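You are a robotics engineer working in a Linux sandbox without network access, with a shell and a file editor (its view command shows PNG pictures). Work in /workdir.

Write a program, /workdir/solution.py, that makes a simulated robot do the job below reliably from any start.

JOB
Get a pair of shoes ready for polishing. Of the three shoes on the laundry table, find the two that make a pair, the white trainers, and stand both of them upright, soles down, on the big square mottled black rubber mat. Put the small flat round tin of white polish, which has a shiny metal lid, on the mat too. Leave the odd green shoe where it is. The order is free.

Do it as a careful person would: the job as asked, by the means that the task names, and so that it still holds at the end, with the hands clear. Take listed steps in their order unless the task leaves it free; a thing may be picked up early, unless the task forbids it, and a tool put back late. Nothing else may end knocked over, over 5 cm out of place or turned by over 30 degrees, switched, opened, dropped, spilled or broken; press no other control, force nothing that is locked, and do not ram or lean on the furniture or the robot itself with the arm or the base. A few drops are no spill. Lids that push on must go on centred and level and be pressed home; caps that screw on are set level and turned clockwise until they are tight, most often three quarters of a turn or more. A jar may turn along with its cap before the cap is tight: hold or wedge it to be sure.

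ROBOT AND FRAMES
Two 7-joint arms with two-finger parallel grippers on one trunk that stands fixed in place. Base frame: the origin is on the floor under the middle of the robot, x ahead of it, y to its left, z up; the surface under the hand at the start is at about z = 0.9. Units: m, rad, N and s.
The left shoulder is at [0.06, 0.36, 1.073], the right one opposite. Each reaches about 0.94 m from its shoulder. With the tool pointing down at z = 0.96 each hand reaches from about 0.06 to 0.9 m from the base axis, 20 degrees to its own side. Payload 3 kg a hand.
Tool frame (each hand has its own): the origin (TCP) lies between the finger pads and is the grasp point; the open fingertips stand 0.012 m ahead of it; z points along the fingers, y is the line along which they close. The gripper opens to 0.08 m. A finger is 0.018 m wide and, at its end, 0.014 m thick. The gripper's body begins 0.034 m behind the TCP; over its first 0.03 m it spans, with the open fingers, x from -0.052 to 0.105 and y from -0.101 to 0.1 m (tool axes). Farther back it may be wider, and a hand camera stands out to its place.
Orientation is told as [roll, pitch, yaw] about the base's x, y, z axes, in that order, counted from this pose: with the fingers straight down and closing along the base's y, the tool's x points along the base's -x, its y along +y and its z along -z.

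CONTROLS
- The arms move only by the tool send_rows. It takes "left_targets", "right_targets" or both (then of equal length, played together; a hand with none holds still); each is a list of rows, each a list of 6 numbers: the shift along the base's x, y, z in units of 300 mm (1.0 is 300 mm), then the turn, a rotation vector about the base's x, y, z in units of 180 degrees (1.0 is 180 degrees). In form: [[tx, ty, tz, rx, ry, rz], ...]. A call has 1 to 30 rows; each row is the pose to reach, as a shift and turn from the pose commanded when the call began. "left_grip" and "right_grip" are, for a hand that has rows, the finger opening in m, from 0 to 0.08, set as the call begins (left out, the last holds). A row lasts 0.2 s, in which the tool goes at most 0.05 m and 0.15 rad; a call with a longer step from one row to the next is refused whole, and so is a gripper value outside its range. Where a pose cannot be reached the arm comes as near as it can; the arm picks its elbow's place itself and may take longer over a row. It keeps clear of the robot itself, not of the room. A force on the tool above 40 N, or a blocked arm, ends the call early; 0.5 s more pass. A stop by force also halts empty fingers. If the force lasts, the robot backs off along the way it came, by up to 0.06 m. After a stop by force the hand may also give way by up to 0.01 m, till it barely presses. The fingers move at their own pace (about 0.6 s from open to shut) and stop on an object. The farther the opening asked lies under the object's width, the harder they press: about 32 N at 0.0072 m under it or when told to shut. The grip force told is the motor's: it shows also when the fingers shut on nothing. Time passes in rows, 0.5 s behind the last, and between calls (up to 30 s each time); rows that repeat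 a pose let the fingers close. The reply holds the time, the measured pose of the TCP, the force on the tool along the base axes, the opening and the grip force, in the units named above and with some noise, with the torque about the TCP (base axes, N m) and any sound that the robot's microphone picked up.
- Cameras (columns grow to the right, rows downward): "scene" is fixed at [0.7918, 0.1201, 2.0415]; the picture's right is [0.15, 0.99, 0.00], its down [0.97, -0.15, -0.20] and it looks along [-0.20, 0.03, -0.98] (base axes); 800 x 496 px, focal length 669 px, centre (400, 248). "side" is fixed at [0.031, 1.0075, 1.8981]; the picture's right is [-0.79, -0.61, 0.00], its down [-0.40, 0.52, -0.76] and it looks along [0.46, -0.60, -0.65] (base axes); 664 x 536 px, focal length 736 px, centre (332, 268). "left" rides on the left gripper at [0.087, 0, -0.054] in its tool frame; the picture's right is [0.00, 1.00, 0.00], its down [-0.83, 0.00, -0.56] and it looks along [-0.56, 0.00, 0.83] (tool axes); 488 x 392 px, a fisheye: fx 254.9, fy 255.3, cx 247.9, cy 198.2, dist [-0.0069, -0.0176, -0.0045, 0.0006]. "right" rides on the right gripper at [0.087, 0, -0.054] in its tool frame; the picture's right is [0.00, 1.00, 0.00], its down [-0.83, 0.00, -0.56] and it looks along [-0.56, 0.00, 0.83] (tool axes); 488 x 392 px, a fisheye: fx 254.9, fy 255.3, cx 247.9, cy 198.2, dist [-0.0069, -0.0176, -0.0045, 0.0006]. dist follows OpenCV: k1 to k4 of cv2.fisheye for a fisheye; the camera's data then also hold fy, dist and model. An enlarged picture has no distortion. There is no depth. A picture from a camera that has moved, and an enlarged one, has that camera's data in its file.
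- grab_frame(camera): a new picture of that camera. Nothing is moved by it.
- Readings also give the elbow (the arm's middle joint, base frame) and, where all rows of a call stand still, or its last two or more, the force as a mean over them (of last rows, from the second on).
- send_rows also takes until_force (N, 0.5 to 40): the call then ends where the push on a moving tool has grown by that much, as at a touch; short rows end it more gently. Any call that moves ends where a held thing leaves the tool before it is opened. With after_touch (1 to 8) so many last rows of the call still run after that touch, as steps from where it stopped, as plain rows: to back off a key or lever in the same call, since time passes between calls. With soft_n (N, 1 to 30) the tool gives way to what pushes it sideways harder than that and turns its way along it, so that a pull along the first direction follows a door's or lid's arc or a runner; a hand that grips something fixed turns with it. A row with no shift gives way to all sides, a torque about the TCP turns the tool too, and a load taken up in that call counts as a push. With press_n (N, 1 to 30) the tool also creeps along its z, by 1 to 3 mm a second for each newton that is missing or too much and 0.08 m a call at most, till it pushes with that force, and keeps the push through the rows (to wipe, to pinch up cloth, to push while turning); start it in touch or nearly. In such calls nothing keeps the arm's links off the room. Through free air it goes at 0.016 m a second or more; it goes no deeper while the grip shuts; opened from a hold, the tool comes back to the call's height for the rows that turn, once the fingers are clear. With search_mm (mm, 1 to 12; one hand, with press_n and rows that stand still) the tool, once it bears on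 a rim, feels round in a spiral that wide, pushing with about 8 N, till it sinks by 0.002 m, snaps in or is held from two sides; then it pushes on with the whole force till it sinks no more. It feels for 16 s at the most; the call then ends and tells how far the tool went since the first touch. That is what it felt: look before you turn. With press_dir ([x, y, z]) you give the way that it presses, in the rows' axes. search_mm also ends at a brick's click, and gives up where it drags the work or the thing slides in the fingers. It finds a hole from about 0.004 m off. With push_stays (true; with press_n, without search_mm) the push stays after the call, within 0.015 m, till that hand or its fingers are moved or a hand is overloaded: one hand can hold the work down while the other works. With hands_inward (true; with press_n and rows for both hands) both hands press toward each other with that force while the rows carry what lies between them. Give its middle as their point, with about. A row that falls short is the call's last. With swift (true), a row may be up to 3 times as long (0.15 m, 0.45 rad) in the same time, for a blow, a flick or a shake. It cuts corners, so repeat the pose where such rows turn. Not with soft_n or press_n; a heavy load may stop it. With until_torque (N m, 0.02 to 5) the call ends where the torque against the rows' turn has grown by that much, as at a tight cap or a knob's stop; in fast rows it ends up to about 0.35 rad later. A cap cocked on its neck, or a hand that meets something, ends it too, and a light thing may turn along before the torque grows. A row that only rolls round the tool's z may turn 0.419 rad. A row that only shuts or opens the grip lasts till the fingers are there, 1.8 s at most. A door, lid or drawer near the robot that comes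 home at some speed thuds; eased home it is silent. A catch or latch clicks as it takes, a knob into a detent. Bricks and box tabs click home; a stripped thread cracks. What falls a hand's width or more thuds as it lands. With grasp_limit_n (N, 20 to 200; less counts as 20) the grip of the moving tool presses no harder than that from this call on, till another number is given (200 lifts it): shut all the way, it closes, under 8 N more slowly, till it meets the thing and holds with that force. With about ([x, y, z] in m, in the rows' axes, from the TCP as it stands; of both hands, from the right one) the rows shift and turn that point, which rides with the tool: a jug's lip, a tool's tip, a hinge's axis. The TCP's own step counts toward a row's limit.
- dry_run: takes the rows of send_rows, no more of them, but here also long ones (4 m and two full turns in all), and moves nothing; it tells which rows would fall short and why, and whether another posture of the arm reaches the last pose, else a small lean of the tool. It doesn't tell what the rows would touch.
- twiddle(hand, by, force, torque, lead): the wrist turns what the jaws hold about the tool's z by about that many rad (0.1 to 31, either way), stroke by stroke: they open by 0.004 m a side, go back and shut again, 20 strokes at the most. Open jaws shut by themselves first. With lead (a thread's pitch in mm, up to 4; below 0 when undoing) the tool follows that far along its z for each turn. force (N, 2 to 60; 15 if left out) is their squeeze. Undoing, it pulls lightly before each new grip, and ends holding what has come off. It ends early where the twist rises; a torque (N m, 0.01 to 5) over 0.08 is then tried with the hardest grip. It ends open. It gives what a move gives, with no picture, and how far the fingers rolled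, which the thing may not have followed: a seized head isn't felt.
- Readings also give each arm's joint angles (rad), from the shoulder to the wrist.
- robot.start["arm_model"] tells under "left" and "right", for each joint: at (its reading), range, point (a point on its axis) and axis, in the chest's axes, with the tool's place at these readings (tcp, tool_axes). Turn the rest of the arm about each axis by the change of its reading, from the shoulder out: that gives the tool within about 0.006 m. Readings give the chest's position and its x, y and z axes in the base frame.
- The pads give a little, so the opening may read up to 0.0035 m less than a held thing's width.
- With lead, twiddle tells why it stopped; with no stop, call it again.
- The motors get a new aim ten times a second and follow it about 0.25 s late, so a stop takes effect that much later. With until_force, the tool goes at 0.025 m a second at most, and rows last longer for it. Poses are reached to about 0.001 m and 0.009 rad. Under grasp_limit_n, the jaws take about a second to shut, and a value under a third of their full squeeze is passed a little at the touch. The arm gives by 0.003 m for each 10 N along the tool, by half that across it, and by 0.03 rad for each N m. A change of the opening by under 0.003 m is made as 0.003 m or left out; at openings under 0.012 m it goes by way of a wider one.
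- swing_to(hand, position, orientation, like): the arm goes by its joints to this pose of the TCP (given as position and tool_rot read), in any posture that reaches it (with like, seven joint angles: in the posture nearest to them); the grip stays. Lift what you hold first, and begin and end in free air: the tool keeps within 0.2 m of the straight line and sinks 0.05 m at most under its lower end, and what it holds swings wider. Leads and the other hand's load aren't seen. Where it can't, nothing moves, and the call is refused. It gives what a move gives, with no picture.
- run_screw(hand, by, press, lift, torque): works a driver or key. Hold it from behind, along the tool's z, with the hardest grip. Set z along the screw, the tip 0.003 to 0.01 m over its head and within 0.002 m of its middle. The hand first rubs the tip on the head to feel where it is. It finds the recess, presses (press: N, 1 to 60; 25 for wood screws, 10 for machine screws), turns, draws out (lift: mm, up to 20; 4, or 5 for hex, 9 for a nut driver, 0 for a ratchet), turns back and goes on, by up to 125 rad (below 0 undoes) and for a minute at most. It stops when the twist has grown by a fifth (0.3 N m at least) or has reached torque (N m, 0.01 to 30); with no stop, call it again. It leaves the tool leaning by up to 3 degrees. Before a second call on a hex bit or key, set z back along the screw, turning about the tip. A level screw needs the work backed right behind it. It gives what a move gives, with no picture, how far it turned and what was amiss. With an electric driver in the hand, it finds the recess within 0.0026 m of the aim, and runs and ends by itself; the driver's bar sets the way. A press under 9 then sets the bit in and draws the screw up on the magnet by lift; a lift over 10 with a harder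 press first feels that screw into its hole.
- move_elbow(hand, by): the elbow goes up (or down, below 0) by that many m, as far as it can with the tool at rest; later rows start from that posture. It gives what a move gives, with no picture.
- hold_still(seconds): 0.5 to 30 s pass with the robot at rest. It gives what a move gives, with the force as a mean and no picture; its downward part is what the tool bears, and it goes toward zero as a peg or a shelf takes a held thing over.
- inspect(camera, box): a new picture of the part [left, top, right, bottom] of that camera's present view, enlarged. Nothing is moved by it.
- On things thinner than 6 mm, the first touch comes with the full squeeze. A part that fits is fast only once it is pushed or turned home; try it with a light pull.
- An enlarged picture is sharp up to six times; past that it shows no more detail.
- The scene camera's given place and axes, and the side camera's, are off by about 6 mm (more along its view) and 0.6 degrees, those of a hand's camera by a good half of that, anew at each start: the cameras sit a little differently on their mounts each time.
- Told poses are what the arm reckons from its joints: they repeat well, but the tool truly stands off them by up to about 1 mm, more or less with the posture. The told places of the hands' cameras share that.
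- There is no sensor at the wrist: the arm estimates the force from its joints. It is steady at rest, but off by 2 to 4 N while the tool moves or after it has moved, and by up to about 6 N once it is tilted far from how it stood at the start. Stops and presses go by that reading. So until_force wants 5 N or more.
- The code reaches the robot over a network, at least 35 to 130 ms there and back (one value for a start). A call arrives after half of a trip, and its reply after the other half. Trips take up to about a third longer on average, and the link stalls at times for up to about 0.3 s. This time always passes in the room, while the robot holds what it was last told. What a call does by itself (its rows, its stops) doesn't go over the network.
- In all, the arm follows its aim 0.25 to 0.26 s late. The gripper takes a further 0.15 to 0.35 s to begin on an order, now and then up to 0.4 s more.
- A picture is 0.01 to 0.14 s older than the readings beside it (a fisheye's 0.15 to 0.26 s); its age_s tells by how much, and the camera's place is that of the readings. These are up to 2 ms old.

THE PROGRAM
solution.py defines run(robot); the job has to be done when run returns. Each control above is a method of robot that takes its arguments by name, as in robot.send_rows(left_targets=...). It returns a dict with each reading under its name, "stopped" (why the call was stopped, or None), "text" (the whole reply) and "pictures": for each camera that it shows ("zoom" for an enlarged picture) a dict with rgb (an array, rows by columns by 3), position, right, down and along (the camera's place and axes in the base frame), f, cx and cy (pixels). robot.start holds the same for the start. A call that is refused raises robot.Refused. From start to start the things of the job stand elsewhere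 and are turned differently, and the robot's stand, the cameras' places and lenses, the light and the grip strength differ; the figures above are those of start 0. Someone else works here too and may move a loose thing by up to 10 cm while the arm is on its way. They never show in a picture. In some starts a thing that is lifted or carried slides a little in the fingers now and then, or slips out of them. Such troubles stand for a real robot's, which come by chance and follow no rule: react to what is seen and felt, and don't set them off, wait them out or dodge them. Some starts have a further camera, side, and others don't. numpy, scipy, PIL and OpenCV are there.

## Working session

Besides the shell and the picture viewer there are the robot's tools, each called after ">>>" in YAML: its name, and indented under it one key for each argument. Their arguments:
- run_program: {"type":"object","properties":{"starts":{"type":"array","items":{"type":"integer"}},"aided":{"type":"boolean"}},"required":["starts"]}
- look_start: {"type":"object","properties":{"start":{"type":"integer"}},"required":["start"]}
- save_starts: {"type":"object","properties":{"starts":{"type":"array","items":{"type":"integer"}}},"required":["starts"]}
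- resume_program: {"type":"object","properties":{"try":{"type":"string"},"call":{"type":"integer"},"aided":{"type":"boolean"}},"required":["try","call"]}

Start 0 reads:
clock: 0.0
left_position: [0.5698, 0.3813, 1.1758]
left_tool_rot: [0.0, 0.0, 0.0]
left_wrist_force: [0.0, 0.0, 0.0]
left_torque: [0.0, 0.0, 0.0]
left_gripper_width: 0.0801
left_grip_force: 0.1
left_joint angles: [-0.103, -0.164, 0.056, 1.986, 0.009, 1.319, -0.049]
left_elbow: [0.0899, 0.3579, 1.398]
right_position: [0.5156, -0.0686, 1.1932]
right_tool_rot: [0.0, 0.0, 0.0]
right_wrist_force: [0.0, 0.0, 0.0]
right_torque: [0.0, 0.0, 0.0]
right_gripper_width: 0.0801
right_grip_force: 0.0
right_joint angles: [0.478, -0.07, 0.087, 1.838, 0.007, 1.375, 0.564]
right_elbow: [0.1102, -0.3261, 1.394]
chest position: [0.0001, -0.0003, 1.073]
chest axes: [[1.0, 0.0, 0.0], [0.0, 1.0, 0.0], [0.0, 0.0, 1.0]]
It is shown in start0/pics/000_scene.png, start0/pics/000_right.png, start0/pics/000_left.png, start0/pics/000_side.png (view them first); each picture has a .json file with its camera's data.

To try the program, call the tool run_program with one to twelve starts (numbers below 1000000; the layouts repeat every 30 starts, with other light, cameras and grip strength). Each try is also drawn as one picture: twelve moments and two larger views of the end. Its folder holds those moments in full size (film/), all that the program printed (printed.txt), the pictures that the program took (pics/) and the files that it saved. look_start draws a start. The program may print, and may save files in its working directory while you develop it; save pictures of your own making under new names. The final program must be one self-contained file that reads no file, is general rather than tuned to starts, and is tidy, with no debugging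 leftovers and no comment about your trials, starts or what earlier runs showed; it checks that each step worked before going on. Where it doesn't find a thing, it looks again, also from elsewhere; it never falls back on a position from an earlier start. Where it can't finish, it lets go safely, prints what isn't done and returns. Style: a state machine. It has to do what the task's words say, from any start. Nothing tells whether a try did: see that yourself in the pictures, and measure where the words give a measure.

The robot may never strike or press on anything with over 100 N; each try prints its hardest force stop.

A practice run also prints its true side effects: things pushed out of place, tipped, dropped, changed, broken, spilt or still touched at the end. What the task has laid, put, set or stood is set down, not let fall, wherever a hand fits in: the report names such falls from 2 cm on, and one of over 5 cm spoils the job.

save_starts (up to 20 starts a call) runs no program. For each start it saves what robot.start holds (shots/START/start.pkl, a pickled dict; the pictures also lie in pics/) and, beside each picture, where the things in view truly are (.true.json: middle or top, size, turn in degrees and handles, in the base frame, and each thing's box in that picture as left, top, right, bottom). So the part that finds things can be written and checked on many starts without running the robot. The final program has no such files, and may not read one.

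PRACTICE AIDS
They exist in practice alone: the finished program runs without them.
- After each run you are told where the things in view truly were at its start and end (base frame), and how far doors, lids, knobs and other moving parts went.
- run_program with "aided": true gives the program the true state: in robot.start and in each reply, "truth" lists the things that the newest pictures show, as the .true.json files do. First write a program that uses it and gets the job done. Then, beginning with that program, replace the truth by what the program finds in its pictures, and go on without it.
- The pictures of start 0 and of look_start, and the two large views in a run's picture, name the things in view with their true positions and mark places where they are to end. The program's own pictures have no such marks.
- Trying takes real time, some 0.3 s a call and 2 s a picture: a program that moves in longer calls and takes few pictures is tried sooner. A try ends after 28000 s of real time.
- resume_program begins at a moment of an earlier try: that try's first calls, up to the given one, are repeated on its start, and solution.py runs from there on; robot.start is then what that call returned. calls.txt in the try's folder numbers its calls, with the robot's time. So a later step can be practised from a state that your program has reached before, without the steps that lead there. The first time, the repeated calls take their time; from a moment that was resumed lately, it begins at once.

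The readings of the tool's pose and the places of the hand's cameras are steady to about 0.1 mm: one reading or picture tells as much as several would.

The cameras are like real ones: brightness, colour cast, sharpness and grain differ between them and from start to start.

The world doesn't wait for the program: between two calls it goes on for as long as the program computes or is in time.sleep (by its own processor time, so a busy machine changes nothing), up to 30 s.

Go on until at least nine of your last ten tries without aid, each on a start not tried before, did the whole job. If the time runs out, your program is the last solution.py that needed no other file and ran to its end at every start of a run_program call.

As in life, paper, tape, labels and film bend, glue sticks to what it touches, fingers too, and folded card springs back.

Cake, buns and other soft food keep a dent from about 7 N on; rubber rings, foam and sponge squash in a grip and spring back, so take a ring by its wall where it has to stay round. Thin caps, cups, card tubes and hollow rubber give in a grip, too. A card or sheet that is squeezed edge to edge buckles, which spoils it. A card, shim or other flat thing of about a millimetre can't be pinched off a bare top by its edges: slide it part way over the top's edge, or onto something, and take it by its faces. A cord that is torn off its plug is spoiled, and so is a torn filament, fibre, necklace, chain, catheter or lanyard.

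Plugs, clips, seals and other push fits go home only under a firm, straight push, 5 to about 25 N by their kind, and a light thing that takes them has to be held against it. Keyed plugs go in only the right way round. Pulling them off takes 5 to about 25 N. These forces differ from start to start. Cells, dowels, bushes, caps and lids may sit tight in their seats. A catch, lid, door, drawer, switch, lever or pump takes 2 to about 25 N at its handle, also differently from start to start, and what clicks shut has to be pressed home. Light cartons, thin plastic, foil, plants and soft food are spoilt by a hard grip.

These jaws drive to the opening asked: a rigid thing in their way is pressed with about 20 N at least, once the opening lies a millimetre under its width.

```bash
cd /workdir; ls -laR . | head -50; cat start0/pics/*.json; nproc; free -g; python3 -V; pip list 2>/dev/null
```

```text
.:
total 16
drwxr-xr-x  4 agent agent 4096 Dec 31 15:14 .
drwxr-xr-x 22 root  root  4096 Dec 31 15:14 ..
drwxr-xr-x  2 agent agent 4096 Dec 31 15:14 pics
drwxr-xr-x  3 agent agent 4096 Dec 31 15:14 start0

./pics:
total 8
drwxr-xr-x 2 agent agent 4096 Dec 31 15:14 .
drwxr-xr-x 4 agent agent 4096 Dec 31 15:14 ..

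./start0:
total 12
drwxr-xr-x 3 agent agent 4096 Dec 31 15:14 .
drwxr-xr-x 4 agent agent 4096 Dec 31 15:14 ..
drwxr-xr-x 2 agent agent 4096 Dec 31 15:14 pics

./start0/pics:
total 1592
drwxr-xr-x 2 agent agent   4096 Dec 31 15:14 .
drwxr-xr-x 3 agent agent   4096 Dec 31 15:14 ..
-rw-r--r-- 1 agent agent    273 Jan  1  1970 000_left.json
-rw-r--r-- 1 agent agent 257488 Jan  1  1970 000_left.png
-rw-r--r-- 1 agent agent    271 Jan  1  1970 000_right.json
-rw-r--r-- 1 agent agent 272582 Jan  1  1970 000_right.png
-rw-r--r-- 1 agent agent    195 Jan  1  1970 000_scene.json
-rw-r--r-- 1 agent agent 495882 Jan  1  1970 000_scene.png
-rw-r--r-- 1 agent agent    197 Jan  1  1970 000_side.json
-rw-r--r-- 1 agent agent 569985 Jan  1  1970 000_side.png
{"position": [0.4832, 0.3815, 1.2294], "right": [-0.0019, 1.0, 0.0003], "down": [0.8269, 0.0013, 0.5624], "along": [0.5624, 0.0014, -0.8269], "f": 254.9, "cx": 247.9, "cy": 198.2, "fy": 255.3, "dist": [-0.0069, -0.0176, -0.0045, 0.0006], "model": "fisheye", "age_s": 0.232}{"position": [0.4296, -0.0689, 1.2461], "right": [-0.0016, 1.0, 0.0], "down": [0.8269, 0.0013, 0.5624], "along": [0.5624, 0.0008, -0.8269], "f": 254.9, "cx": 247.9, "cy": 198.2, "fy": 255.3, "dist": [-0.0069, -0.0176, -0.0045, 0.0006], "model": "fisheye", "age_s": 0.167}{"position": [0.7918, 0.1201, 2.0415], "right": [0.1522, 0.9884, 0.0], "down": [0.9686, -0.1491, -0.1989], "along": [-0.1965, 0.0303, -0.98], "f": 669.3, "cx": 400.0, "cy": 248.0, "age_s": 0.039}{"position": [0.031, 1.0075, 1.8981], "right": [-0.7925, -0.6099, 0.0], "down": [-0.3979, 0.517, -0.7578], "along": [0.4622, -0.6006, -0.6524], "f": 736.3, "cx": 332.0, "cy": 268.0, "age_s": 0.047}2
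               total        used        free      shared  buff/cache   available
Mem:               3           0           3           0           0           3
Swap:              0           0           0
Python 3.13.15
```

View /workdir/start0/pics/000_scene.png

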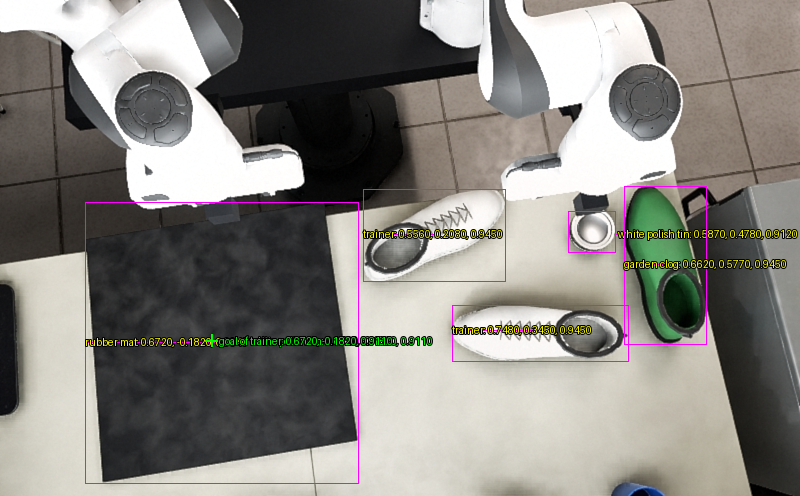

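View /workdir/start0/pics/000_right.png

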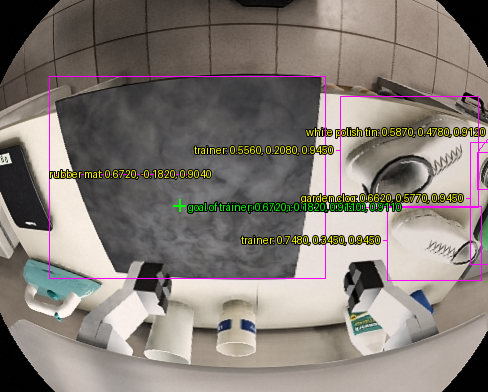

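View /workdir/start0/pics/000_left.png

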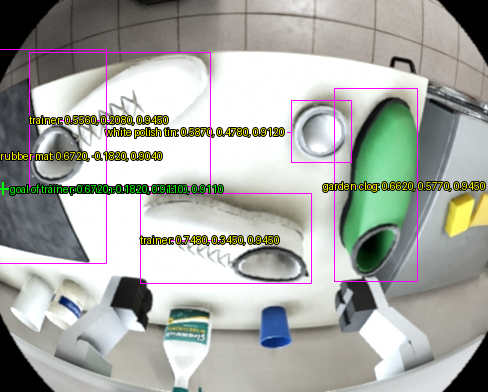

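View /workdir/start0/pics/000_side.png

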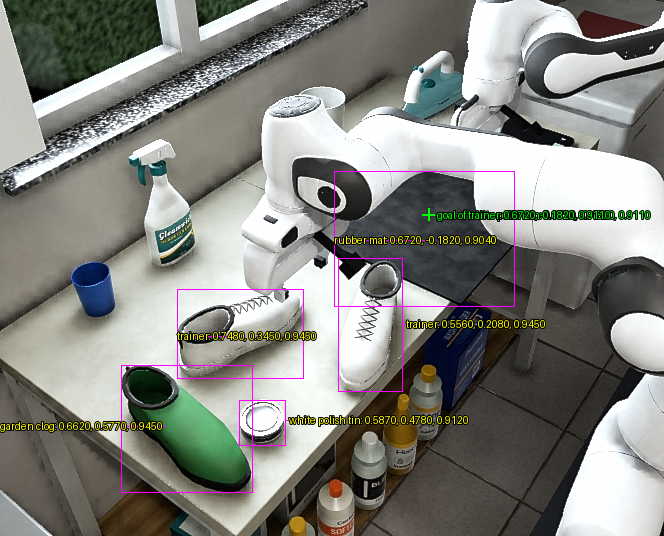

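>>> save_starts:
  starts: [0,1,2,3,4,5,6,7,8,9,10,11,12,13,14,15,16,17,18,19]

```text
shots/0: start.pkl, pics/000_scene.true.json, pics/000_right.true.json, pics/000_left.true.json, pics/000_side.true.json
shots/1: start.pkl, pics/000_scene.true.json, pics/000_right.true.json, pics/000_left.true.json, pics/000_side.true.json
shots/2: start.pkl, pics/000_scene.true.json, pics/000_right.true.json, pics/000_left.true.json, pics/000_side.true.json
shots/3: start.pkl, pics/000_scene.true.json, pics/000_right.true.json, pics/000_left.true.json, pics/000_side.true.json
shots/4: start.pkl, pics/000_scene.true.json, pics/000_right.true.json, pics/000_left.true.json, pics/000_side.true.json
shots/5: start.pkl, pics/000_scene.true.json, pics/000_right.true.json, pics/000_left.true.json, pics/000_side.true.json
shots/6: start.pkl, pics/000_scene.true.json, pics/000_right.true.json, pics/000_left.true.json, pics/000_side.true.json
shots/7: start.pkl, pics/000_scene.true.json, pics/000_right.true.json, pics/000_left.true.json, pics/000_side.true.json
shots/8: start.pkl, pics/000_scene.true.json, pics/000_right.true.json, pics/000_left.true.json, pics/000_side.true.json
shots/9: start.pkl, pics/000_scene.true.json, pics/000_right.true.json, pics/000_left.true.json, pics/000_side.true.json
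shots/10: start.pkl, pics/000_scene.true.json, pics/000_right.true.json, pics/000_left.true.json, pics/000_side.true.json
shots/11: start.pkl, pics/000_scene.true.json, pics/000_right.true.json, pics/000_left.true.json, pics/000_side.true.json
shots/12: start.pkl, pics/000_scene.true.json, pics/000_right.true.json, pics/000_left.true.json, pics/000_side.true.json
shots/13: start.pkl, pics/000_scene.true.json, pics/000_right.true.json, pics/000_left.true.json, pics/000_side.true.json
shots/14: start.pkl, pics/000_scene.true.json, pics/000_right.true.json, pics/000_left.true.json, pics/000_side.true.json
shots/15: start.pkl, pics/000_scene.true.json, pics/000_right.true.json, pics/000_left.true.json, pics/000_side.true.json
shots/16: start.pkl, pics/000_scene.true.json, pics/000_right.true.json, pics/000_left.true.json, pics/000_side.true.json
shots/17: start.pkl, pics/000_scene.true.json, pics/000_right.true.json, pics/000_left.true.json, pics/000_side.true.json
shots/18: start.pkl, pics/000_scene.true.json, pics/000_right.true.json, pics/000_left.true.json, pics/000_side.true.json
shots/19: start.pkl, pics/000_scene.true.json, pics/000_right.true.json, pics/000_left.true.json, pics/000_side.true.json
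```

```bash
cd /workdir; ls shots/0 shots/0/pics; cat shots/0/pics/000_scene.true.json; python3 -c "
import pickle
d=pickle.load(open('shots/0/start.pkl','rb'))
for k,v in d.items():
    if k=='pictures':
        for c,p in v.items(): print(c,{a:(b.shape if a=='rgb' else b) for a,b in p.items()})
    else: print(k,repr(v))
import numpy,scipy,cv2,PIL
print(numpy.__version__,scipy.__version__,cv2.__version__,PIL.__version__)
"; python3 -c "import sklearn" ; python3 -c "import torch"; python3 -c "import matplotlib"; which gcc g++
```

```text
shots/0:
pics
start.pkl

shots/0/pics:
000_left.json
000_left.png
000_left.true.json
000_right.json
000_right.png
000_right.true.json
000_scene.json
000_scene.png
000_scene.true.json
000_side.json
000_side.png
000_side.true.json
{"time_s": 0.0, "things": [{"name": "white polish tin", "centre": [0.587, 0.478, 0.912], "size": [0.072, 0.068, 0.025], "yaw": -3.0, "tilt": 0, "foot_top_z": [0.9, 0.925], "box": [568, 211, 615, 252]}, {"name": "rubber mat", "centre": [0.672, -0.182, 0.904], "size": [0.42, 0.41, 0.008], "yaw": 90.0, "tilt": 0, "foot_top_z": [0.9, 0.908], "box": [85, 202, 358, 483]}, {"name": "trainer", "centre": [0.556, 0.208, 0.945], "size": [0.265, 0.089, 0.09], "yaw": 111.0, "tilt": 0, "foot_top_z": [0.9, 0.99], "box": [363, 189, 505, 281]}, {"name": "trainer", "centre": [0.748, 0.345, 0.945], "size": [0.265, 0.089, 0.09], "yaw": -102.0, "tilt": 0, "foot_top_z": [0.9, 0.99], "box": [452, 305, 628, 361]}, {"name": "garden clog", "centre": [0.662, 0.577, 0.945], "size": [0.265, 0.089, 0.09], "yaw": 177.0, "tilt": 0, "foot_top_z": [0.9, 0.99], "box": [624, 186, 706, 344]}]}stopped None
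text 'clock: 0.0\nleft_position: [0.5698, 0.3813, 1.1758]\nleft_tool_rot: [0.0, 0.0, 0.0]\nleft_wrist_force: [0.0, 0.0, 0.0]\nleft_torque: [0.0, 0.0, 0.0]\nleft_gripper_width: 0.0801\nleft_grip_force: 0.1\nleft_joint angles: [-0.103, -0.164, 0.056, 1.986, 0.009, 1.319, -0.049]\nleft_elbow: [0.0899, 0.3579, 1.398]\nright_position: [0.5156, -0.0686, 1.1932]\nright_tool_rot: [0.0, 0.0, 0.0]\nright_wrist_force: [0.0, 0.0, 0.0]\nright_torque: [0.0, 0.0, 0.0]\nright_gripper_width: 0.0801\nright_grip_force: 0.0\nright_joint angles: [0.478, -0.07, 0.087, 1.838, 0.007, 1.375, 0.564]\nright_elbow: [0.1102, -0.3261, 1.394]\nchest position: [0.0001, -0.0003, 1.073]\nchest axes: [[1.0, 0.0, 0.0], [0.0, 1.0, 0.0], [0.0, 0.0, 1.0]]'
clock 0.0
left_position [0.5698, 0.3813, 1.1758]
left_tool_rot [0.0, 0.0, 0.0]
left_wrist_force [0.0, 0.0, 0.0]
left_torque [0.0, 0.0, 0.0]
left_gripper_width 0.0801
left_grip_force 0.1
left_joint angles [-0.103, -0.164, 0.056, 1.986, 0.009, 1.319, -0.049]
left_elbow [0.0899, 0.3579, 1.398]
right_position [0.5156, -0.0686, 1.1932]
right_tool_rot [0.0, 0.0, 0.0]
right_wrist_force [0.0, 0.0, 0.0]
right_torque [0.0, 0.0, 0.0]
right_gripper_width 0.0801
right_grip_force 0.0
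right_joint angles [0.478, -0.07, 0.087, 1.838, 0.007, 1.375, 0.564]
right_elbow [0.1102, -0.3261, 1.394]
chest position [0.0001, -0.0003, 1.073]
chest axes [[1.0, 0.0, 0.0], [0.0, 1.0, 0.0], [0.0, 0.0, 1.0]]
scene {'position': array([0.7918, 0.1201, 2.0415]), 'right': array([0.1522, 0.9884, 0.    ]), 'down': array([ 0.9686, -0.1491, -0.1989]), 'along': array([-0.1965,  0.0303, -0.98  ]), 'f': 669.3, 'cx': 400.0, 'cy': 248.0, 'age_s': 0.039, 'rgb': (496, 800, 3)}
right {'position': array([ 0.4296, -0.0689,  1.2461]), 'right': array([-0.0016,  1.    ,  0.    ]), 'down': array([0.8269, 0.0013, 0.5624]), 'along': array([ 5.624e-01,  8.000e-04, -8.269e-01]), 'f': 254.9, 'cx': 247.9, 'cy': 198.2, 'fy': 255.3, 'dist': array([-0.0069, -0.0176, -0.0045,  0.0006]), 'model': 'fisheye', 'age_s': 0.167, 'rgb': (392, 488, 3)}
left {'position': array([0.4832, 0.3815, 1.2294]), 'right': array([-1.9e-03,  1.0e+00,  3.0e-04]), 'down': array([0.8269, 0.0013, 0.5624]), 'along': array([ 0.5624,  0.0014, -0.8269]), 'f': 254.9, 'cx': 247.9, 'cy': 198.2, 'fy': 255.3, 'dist': array([-0.0069, -0.0176, -0.0045,  0.0006]), 'model': 'fisheye', 'age_s': 0.232, 'rgb': (392, 488, 3)}
side {'position': array([0.031 , 1.0075, 1.8981]), 'right': array([-0.7925, -0.6099,  0.    ]), 'down': array([-0.3979,  0.517 , -0.7578]), 'along': array([ 0.4622, -0.6006, -0.6524]), 'f': 736.3, 'cx': 332.0, 'cy': 268.0, 'age_s': 0.047, 'rgb': (536, 664, 3)}
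arm_model {'left': {'at': [-0.10297, -0.16458, 0.05672, 1.98653, 0.00942, 1.31947, -0.04904], 'range': [[-2.86234, 2.86234], [-1.72788, 1.72788], [-2.86234, 2.86234], [0.10472, 3.03687], [-2.86234, 2.86234], [-0.57596, 3.12414], [-3.64774, 2.07694]], 'point': [[0.06, 0.36, 0.0], [0.06, 0.36, 0.0], [0.0085, 0.3547, 0.3117], [0.0898, 0.3584, 0.3252], [0.4818, 0.377, 0.3096], [0.4818, 0.377, 0.3096], [0.5697, 0.3813, 0.2026]], 'axis': [[0.0, 0.0, -1.0], [-0.1027, 0.9947, 0.0], [0.163, 0.0168, -0.9865], [-0.047, 0.9989, 0.0093], [-0.9674, -0.0478, 0.2488], [-0.0493, 0.9988, 0.0002], [0.0001, -0.0002, 1.0]], 'slides': [False, False, False, False, False, False, False], 'tcp': [0.5697, 0.3813, 0.1026], 'tool_axes': [[-1.0, -0.0003, 0.0001], [-0.0003, 1.0, 0.0002], [-0.0001, 0.0002, -1.0]]}, 'right': {'at': [0.47857, -0.07069, 0.08744, 1.83731, 0.00646, 1.3748, 0.56444], 'range': [[-2.86234, 2.86234], [-1.72788, 1.72788], [-2.86234, 2.86234], [0.10472, 3.03687], [-2.86234, 2.86234], [-0.57596, 3.12414], [-3.64774, 2.07694]], 'point': [[0.06, -0.36, 0.0], [0.06, -0.36, 0.0], [0.0402, -0.3703, 0.3152], [0.1097, -0.3261, 0.321], [0.4412, -0.1156, 0.3271], [0.4412, -0.1156, 0.3271], [0.5155, -0.0685, 0.2201]], 'axis': [[0.0, 0.0, 1.0], [-0.4604, 0.8877, 0.0], [-0.0626, -0.0325, 0.9975], [-0.536, 0.8442, -0.0062], [0.8287, 0.5247, -0.1949], [-0.5349, 0.8449, 0.0002], [-0.0002, 0.0001, -1.0]], 'slides': [False, False, False, False, False, False, False], 'tcp': [0.5155, -0.0685, 0.1201], 'tool_axes': [[-1.0, -0.0001, 0.0002], [-0.0001, 1.0, 0.0001], [-0.0002, 0.0001, -1.0]]}}
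2.3.5 1.16.1 4.12.0 12.3.0Traceback (most recent call last):
  File "<string>", line 1, in <module>
    import sklearn
ModuleNotFoundError: No module named 'sklearn'
Traceback (most recent call last):
  File "<string>", line 1, in <module>
    import torch
ModuleNotFoundError: No module named 'torch'
Traceback (most recent call last):
  File "<string>", line 1, in <module>
    import matplotlib
ModuleNotFoundError: No module named 'matplotlib'
which: no gcc in (/usr/local/sbin:/usr/local/bin:/usr/sbin:/usr/bin:/sbin:/bin)
which: no g++ in (/usr/local/sbin:/usr/local/bin:/usr/sbin:/usr/bin:/sbin:/bin)
```

```bash
cd /workdir; mkdir -p dev; cat > dev/sheet.py <<'E'
import pickle,json,sys,numpy as np,cv2
def sheet(starts,cam,out,cols=3,sc=0.75):
    ims=[]
    for s in starts:
        d=pickle.load(open(f'shots/{s}/start.pkl','rb'))
        if cam not in d['pictures']: continue
        im=d['pictures'][cam]['rgb'][:,:,::-1].copy()
        im=cv2.resize(im,None,fx=sc,fy=sc,interpolation=cv2.INTER_AREA)
        cv2.putText(im,str(s),(5,25),0,0.9,(0,0,255),2)
        ims.append(im)
    h=max(i.shape[0] for i in ims);w=max(i.shape[1] for i in ims)
    rows=(len(ims)+cols-1)//cols
    S=np.zeros((rows*h,cols*w,3),np.uint8)
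    for k,i in enumerate(ims):
        S[k//cols*h:k//cols*h+i.shape[0],k%cols*w:k%cols*w+i.shape[1]]=i
    cv2.imwrite(out,S)
if __name__=='__main__':
    sheet(range(0,9),'scene','dev/s1.png')
    sheet(range(9,20),'scene','dev/s2.png')
E
python3 dev/sheet.py
python3 - <<'E'
import pickle,json,glob
for s in range(20):
    d=pickle.load(open(f'shots/{s}/start.pkl','rb'))
    th={}
    print('---',s,list(d['pictures']),d['left_position'],d['right_position'],d['chest position'],d['pictures']['scene']['position'],d['pictures']['scene']['f'],d['pictures']['scene']['rgb'].shape,d['pictures']['left']['rgb'].shape,d['pictures']['left'].get('model'))
    for f in sorted(glob.glob(f'shots/{s}/pics/*.true.json')):
        for t in json.load(open(f))['things']:
            th[(t['name'],tuple(t['centre']))]=t
    for t in sorted(th.values(),key=lambda t:t['name']): print('   ',t['name'],t['centre'],t['size'],t['yaw'],t['tilt'],t['foot_top_z'])
E
```

```text
--- 0 ['scene', 'right', 'left', 'side'] [0.5698, 0.3813, 1.1758] [0.5156, -0.0686, 1.1932] [0.0001, -0.0003, 1.073] [0.7918 0.1201 2.0415] 669.3 (496, 800, 3) (392, 488, 3) fisheye
    garden clog [0.662, 0.577, 0.945] [0.265, 0.089, 0.09] 177.0 0 [0.9, 0.99]
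    rubber mat [0.672, -0.182, 0.904] [0.42, 0.41, 0.008] 90.0 0 [0.9, 0.908]
    trainer [0.556, 0.208, 0.945] [0.265, 0.089, 0.09] 111.0 0 [0.9, 0.99]
    trainer [0.748, 0.345, 0.945] [0.265, 0.089, 0.09] -102.0 0 [0.9, 0.99]
    white polish tin [0.587, 0.478, 0.912] [0.072, 0.068, 0.025] -3.0 0 [0.9, 0.925]
--- 1 ['scene', 'right', 'left', 'side'] [0.5383, 0.2927, 1.1832] [0.6679, -0.1307, 1.1171] [0.0001, -0.0001, 1.0729] [ 0.9589 -0.0988  2.0844] 645.1 (496, 800, 3) (392, 488, 3) fisheye
    garden clog [0.942, 0.517, 0.945] [0.265, 0.089, 0.09] 0.0 0 [0.9, 0.99]
    measuring beaker [1.045, -0.32, 0.975] [0.116, 0.113, 0.15] 0.0 0 [0.9, 1.05]
    rubber mat [0.701, -0.222, 0.904] [0.42, 0.41, 0.008] 3.0 0 [0.9, 0.908]
    softener salt tub [1.008, -0.15, 0.96] [0.092, 0.09, 0.12] 0.0 0 [0.9, 1.02]
    trainer [0.617, 0.18, 0.945] [0.265, 0.089, 0.09] 90.0 0 [0.9, 0.99]
    trainer [0.775, 0.21, 0.945] [0.265, 0.089, 0.09] 67.0 0 [0.9, 0.99]
    white polish tin [0.753, 0.521, 0.912] [0.072, 0.068, 0.025] 90.0 0 [0.9, 0.925]
--- 2 ['scene', 'right', 'left', 'side'] [0.5112, 0.3312, 1.1535] [0.5792, -0.2412, 1.1942] [0.0, -0.0, 1.0733] [0.7789 0.2471 2.0749] 495.9 (496, 800, 3) (392, 488, 3) fisheye
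    garden clog [0.71, 0.569, 0.945] [0.265, 0.089, 0.09] -168.0 0 [0.9, 0.99]
    rubber mat [0.69, -0.239, 0.904] [0.42, 0.41, 0.008] 0.0 0 [0.9, 0.908]
    trainer [0.57, 0.171, 0.945] [0.265, 0.089, 0.09] 90.0 0 [0.9, 0.99]
    trainer [0.845, 0.204, 0.945] [0.265, 0.089, 0.09] 1.0 0 [0.9, 0.99]
    white polish tin [0.532, 0.421, 0.912] [0.072, 0.068, 0.025] 16.0 0 [0.9, 0.925]
--- 3 ['scene', 'right', 'left', 'side'] [0.4488, 0.2563, 1.1593] [0.4996, -0.1477, 1.1938] [0.0, 0.0002, 1.0729] [ 0.8068 -0.1094  2.0838] 493.8 (496, 800, 3) (392, 488, 3) fisheye
    garden clog [0.823, 0.529, 0.945] [0.265, 0.089, 0.09] 162.0 0 [0.9, 0.99]
    rubber mat [0.683, -0.192, 0.904] [0.42, 0.41, 0.008] -164.0 0 [0.9, 0.908]
    trainer [0.574, 0.259, 0.945] [0.265, 0.089, 0.09] 99.0 0 [0.9, 0.99]
    trainer [0.842, 0.24, 0.945] [0.265, 0.089, 0.09] -5.0 0 [0.9, 0.99]
    white polish tin [0.542, 0.601, 0.912] [0.072, 0.068, 0.025] 131.0 0 [0.9, 0.925]
--- 4 ['scene', 'right', 'left', 'side'] [0.5767, 0.3328, 1.1703] [0.5616, -0.1538, 1.1151] [-0.0001, 0.0, 1.0731] [0.8795 0.0211 2.1588] 575.1 (496, 800, 3) (392, 488, 3) fisheye
    garden clog [0.935, 0.551, 0.945] [0.265, 0.089, 0.09] -156.0 0 [0.9, 0.99]
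    rubber mat [0.69, -0.243, 0.904] [0.42, 0.41, 0.008] 0.0 0 [0.9, 0.908]
    trainer [0.628, 0.056, 0.945] [0.265, 0.089, 0.09] -175.0 0 [0.9, 0.99]
    trainer [0.764, 0.306, 0.945] [0.265, 0.089, 0.09] 134.0 0 [0.9, 0.99]
    white polish tin [0.562, 0.518, 0.912] [0.072, 0.068, 0.025] -51.0 0 [0.9, 0.925]
--- 5 ['scene', 'right', 'left', 'side'] [0.6288, 0.303, 1.105] [0.5031, -0.218, 1.1891] [0.0, 0.0002, 1.073] [ 0.621  -0.3521  1.9837] 394.3 (496, 800, 3) (392, 488, 3) fisheye
    detergent cup [0.998, 0.355, 0.943] [0.072, 0.07, 0.085] 0.0 0 [0.9, 0.985]
    garden clog [0.809, 0.338, 0.945] [0.265, 0.089, 0.09] 178.0 0 [0.9, 0.99]
    rubber mat [0.69, -0.275, 0.904] [0.42, 0.41, 0.008] 0.0 0 [0.9, 0.908]
    spray bottle [1.038, 0.2, 1.035] [0.111, 0.058, 0.27] -90.0 0 [0.9, 1.17]Traceback (most recent call last):
  File "<stdin>", line 9, in <module>
KeyError: 'size'
```

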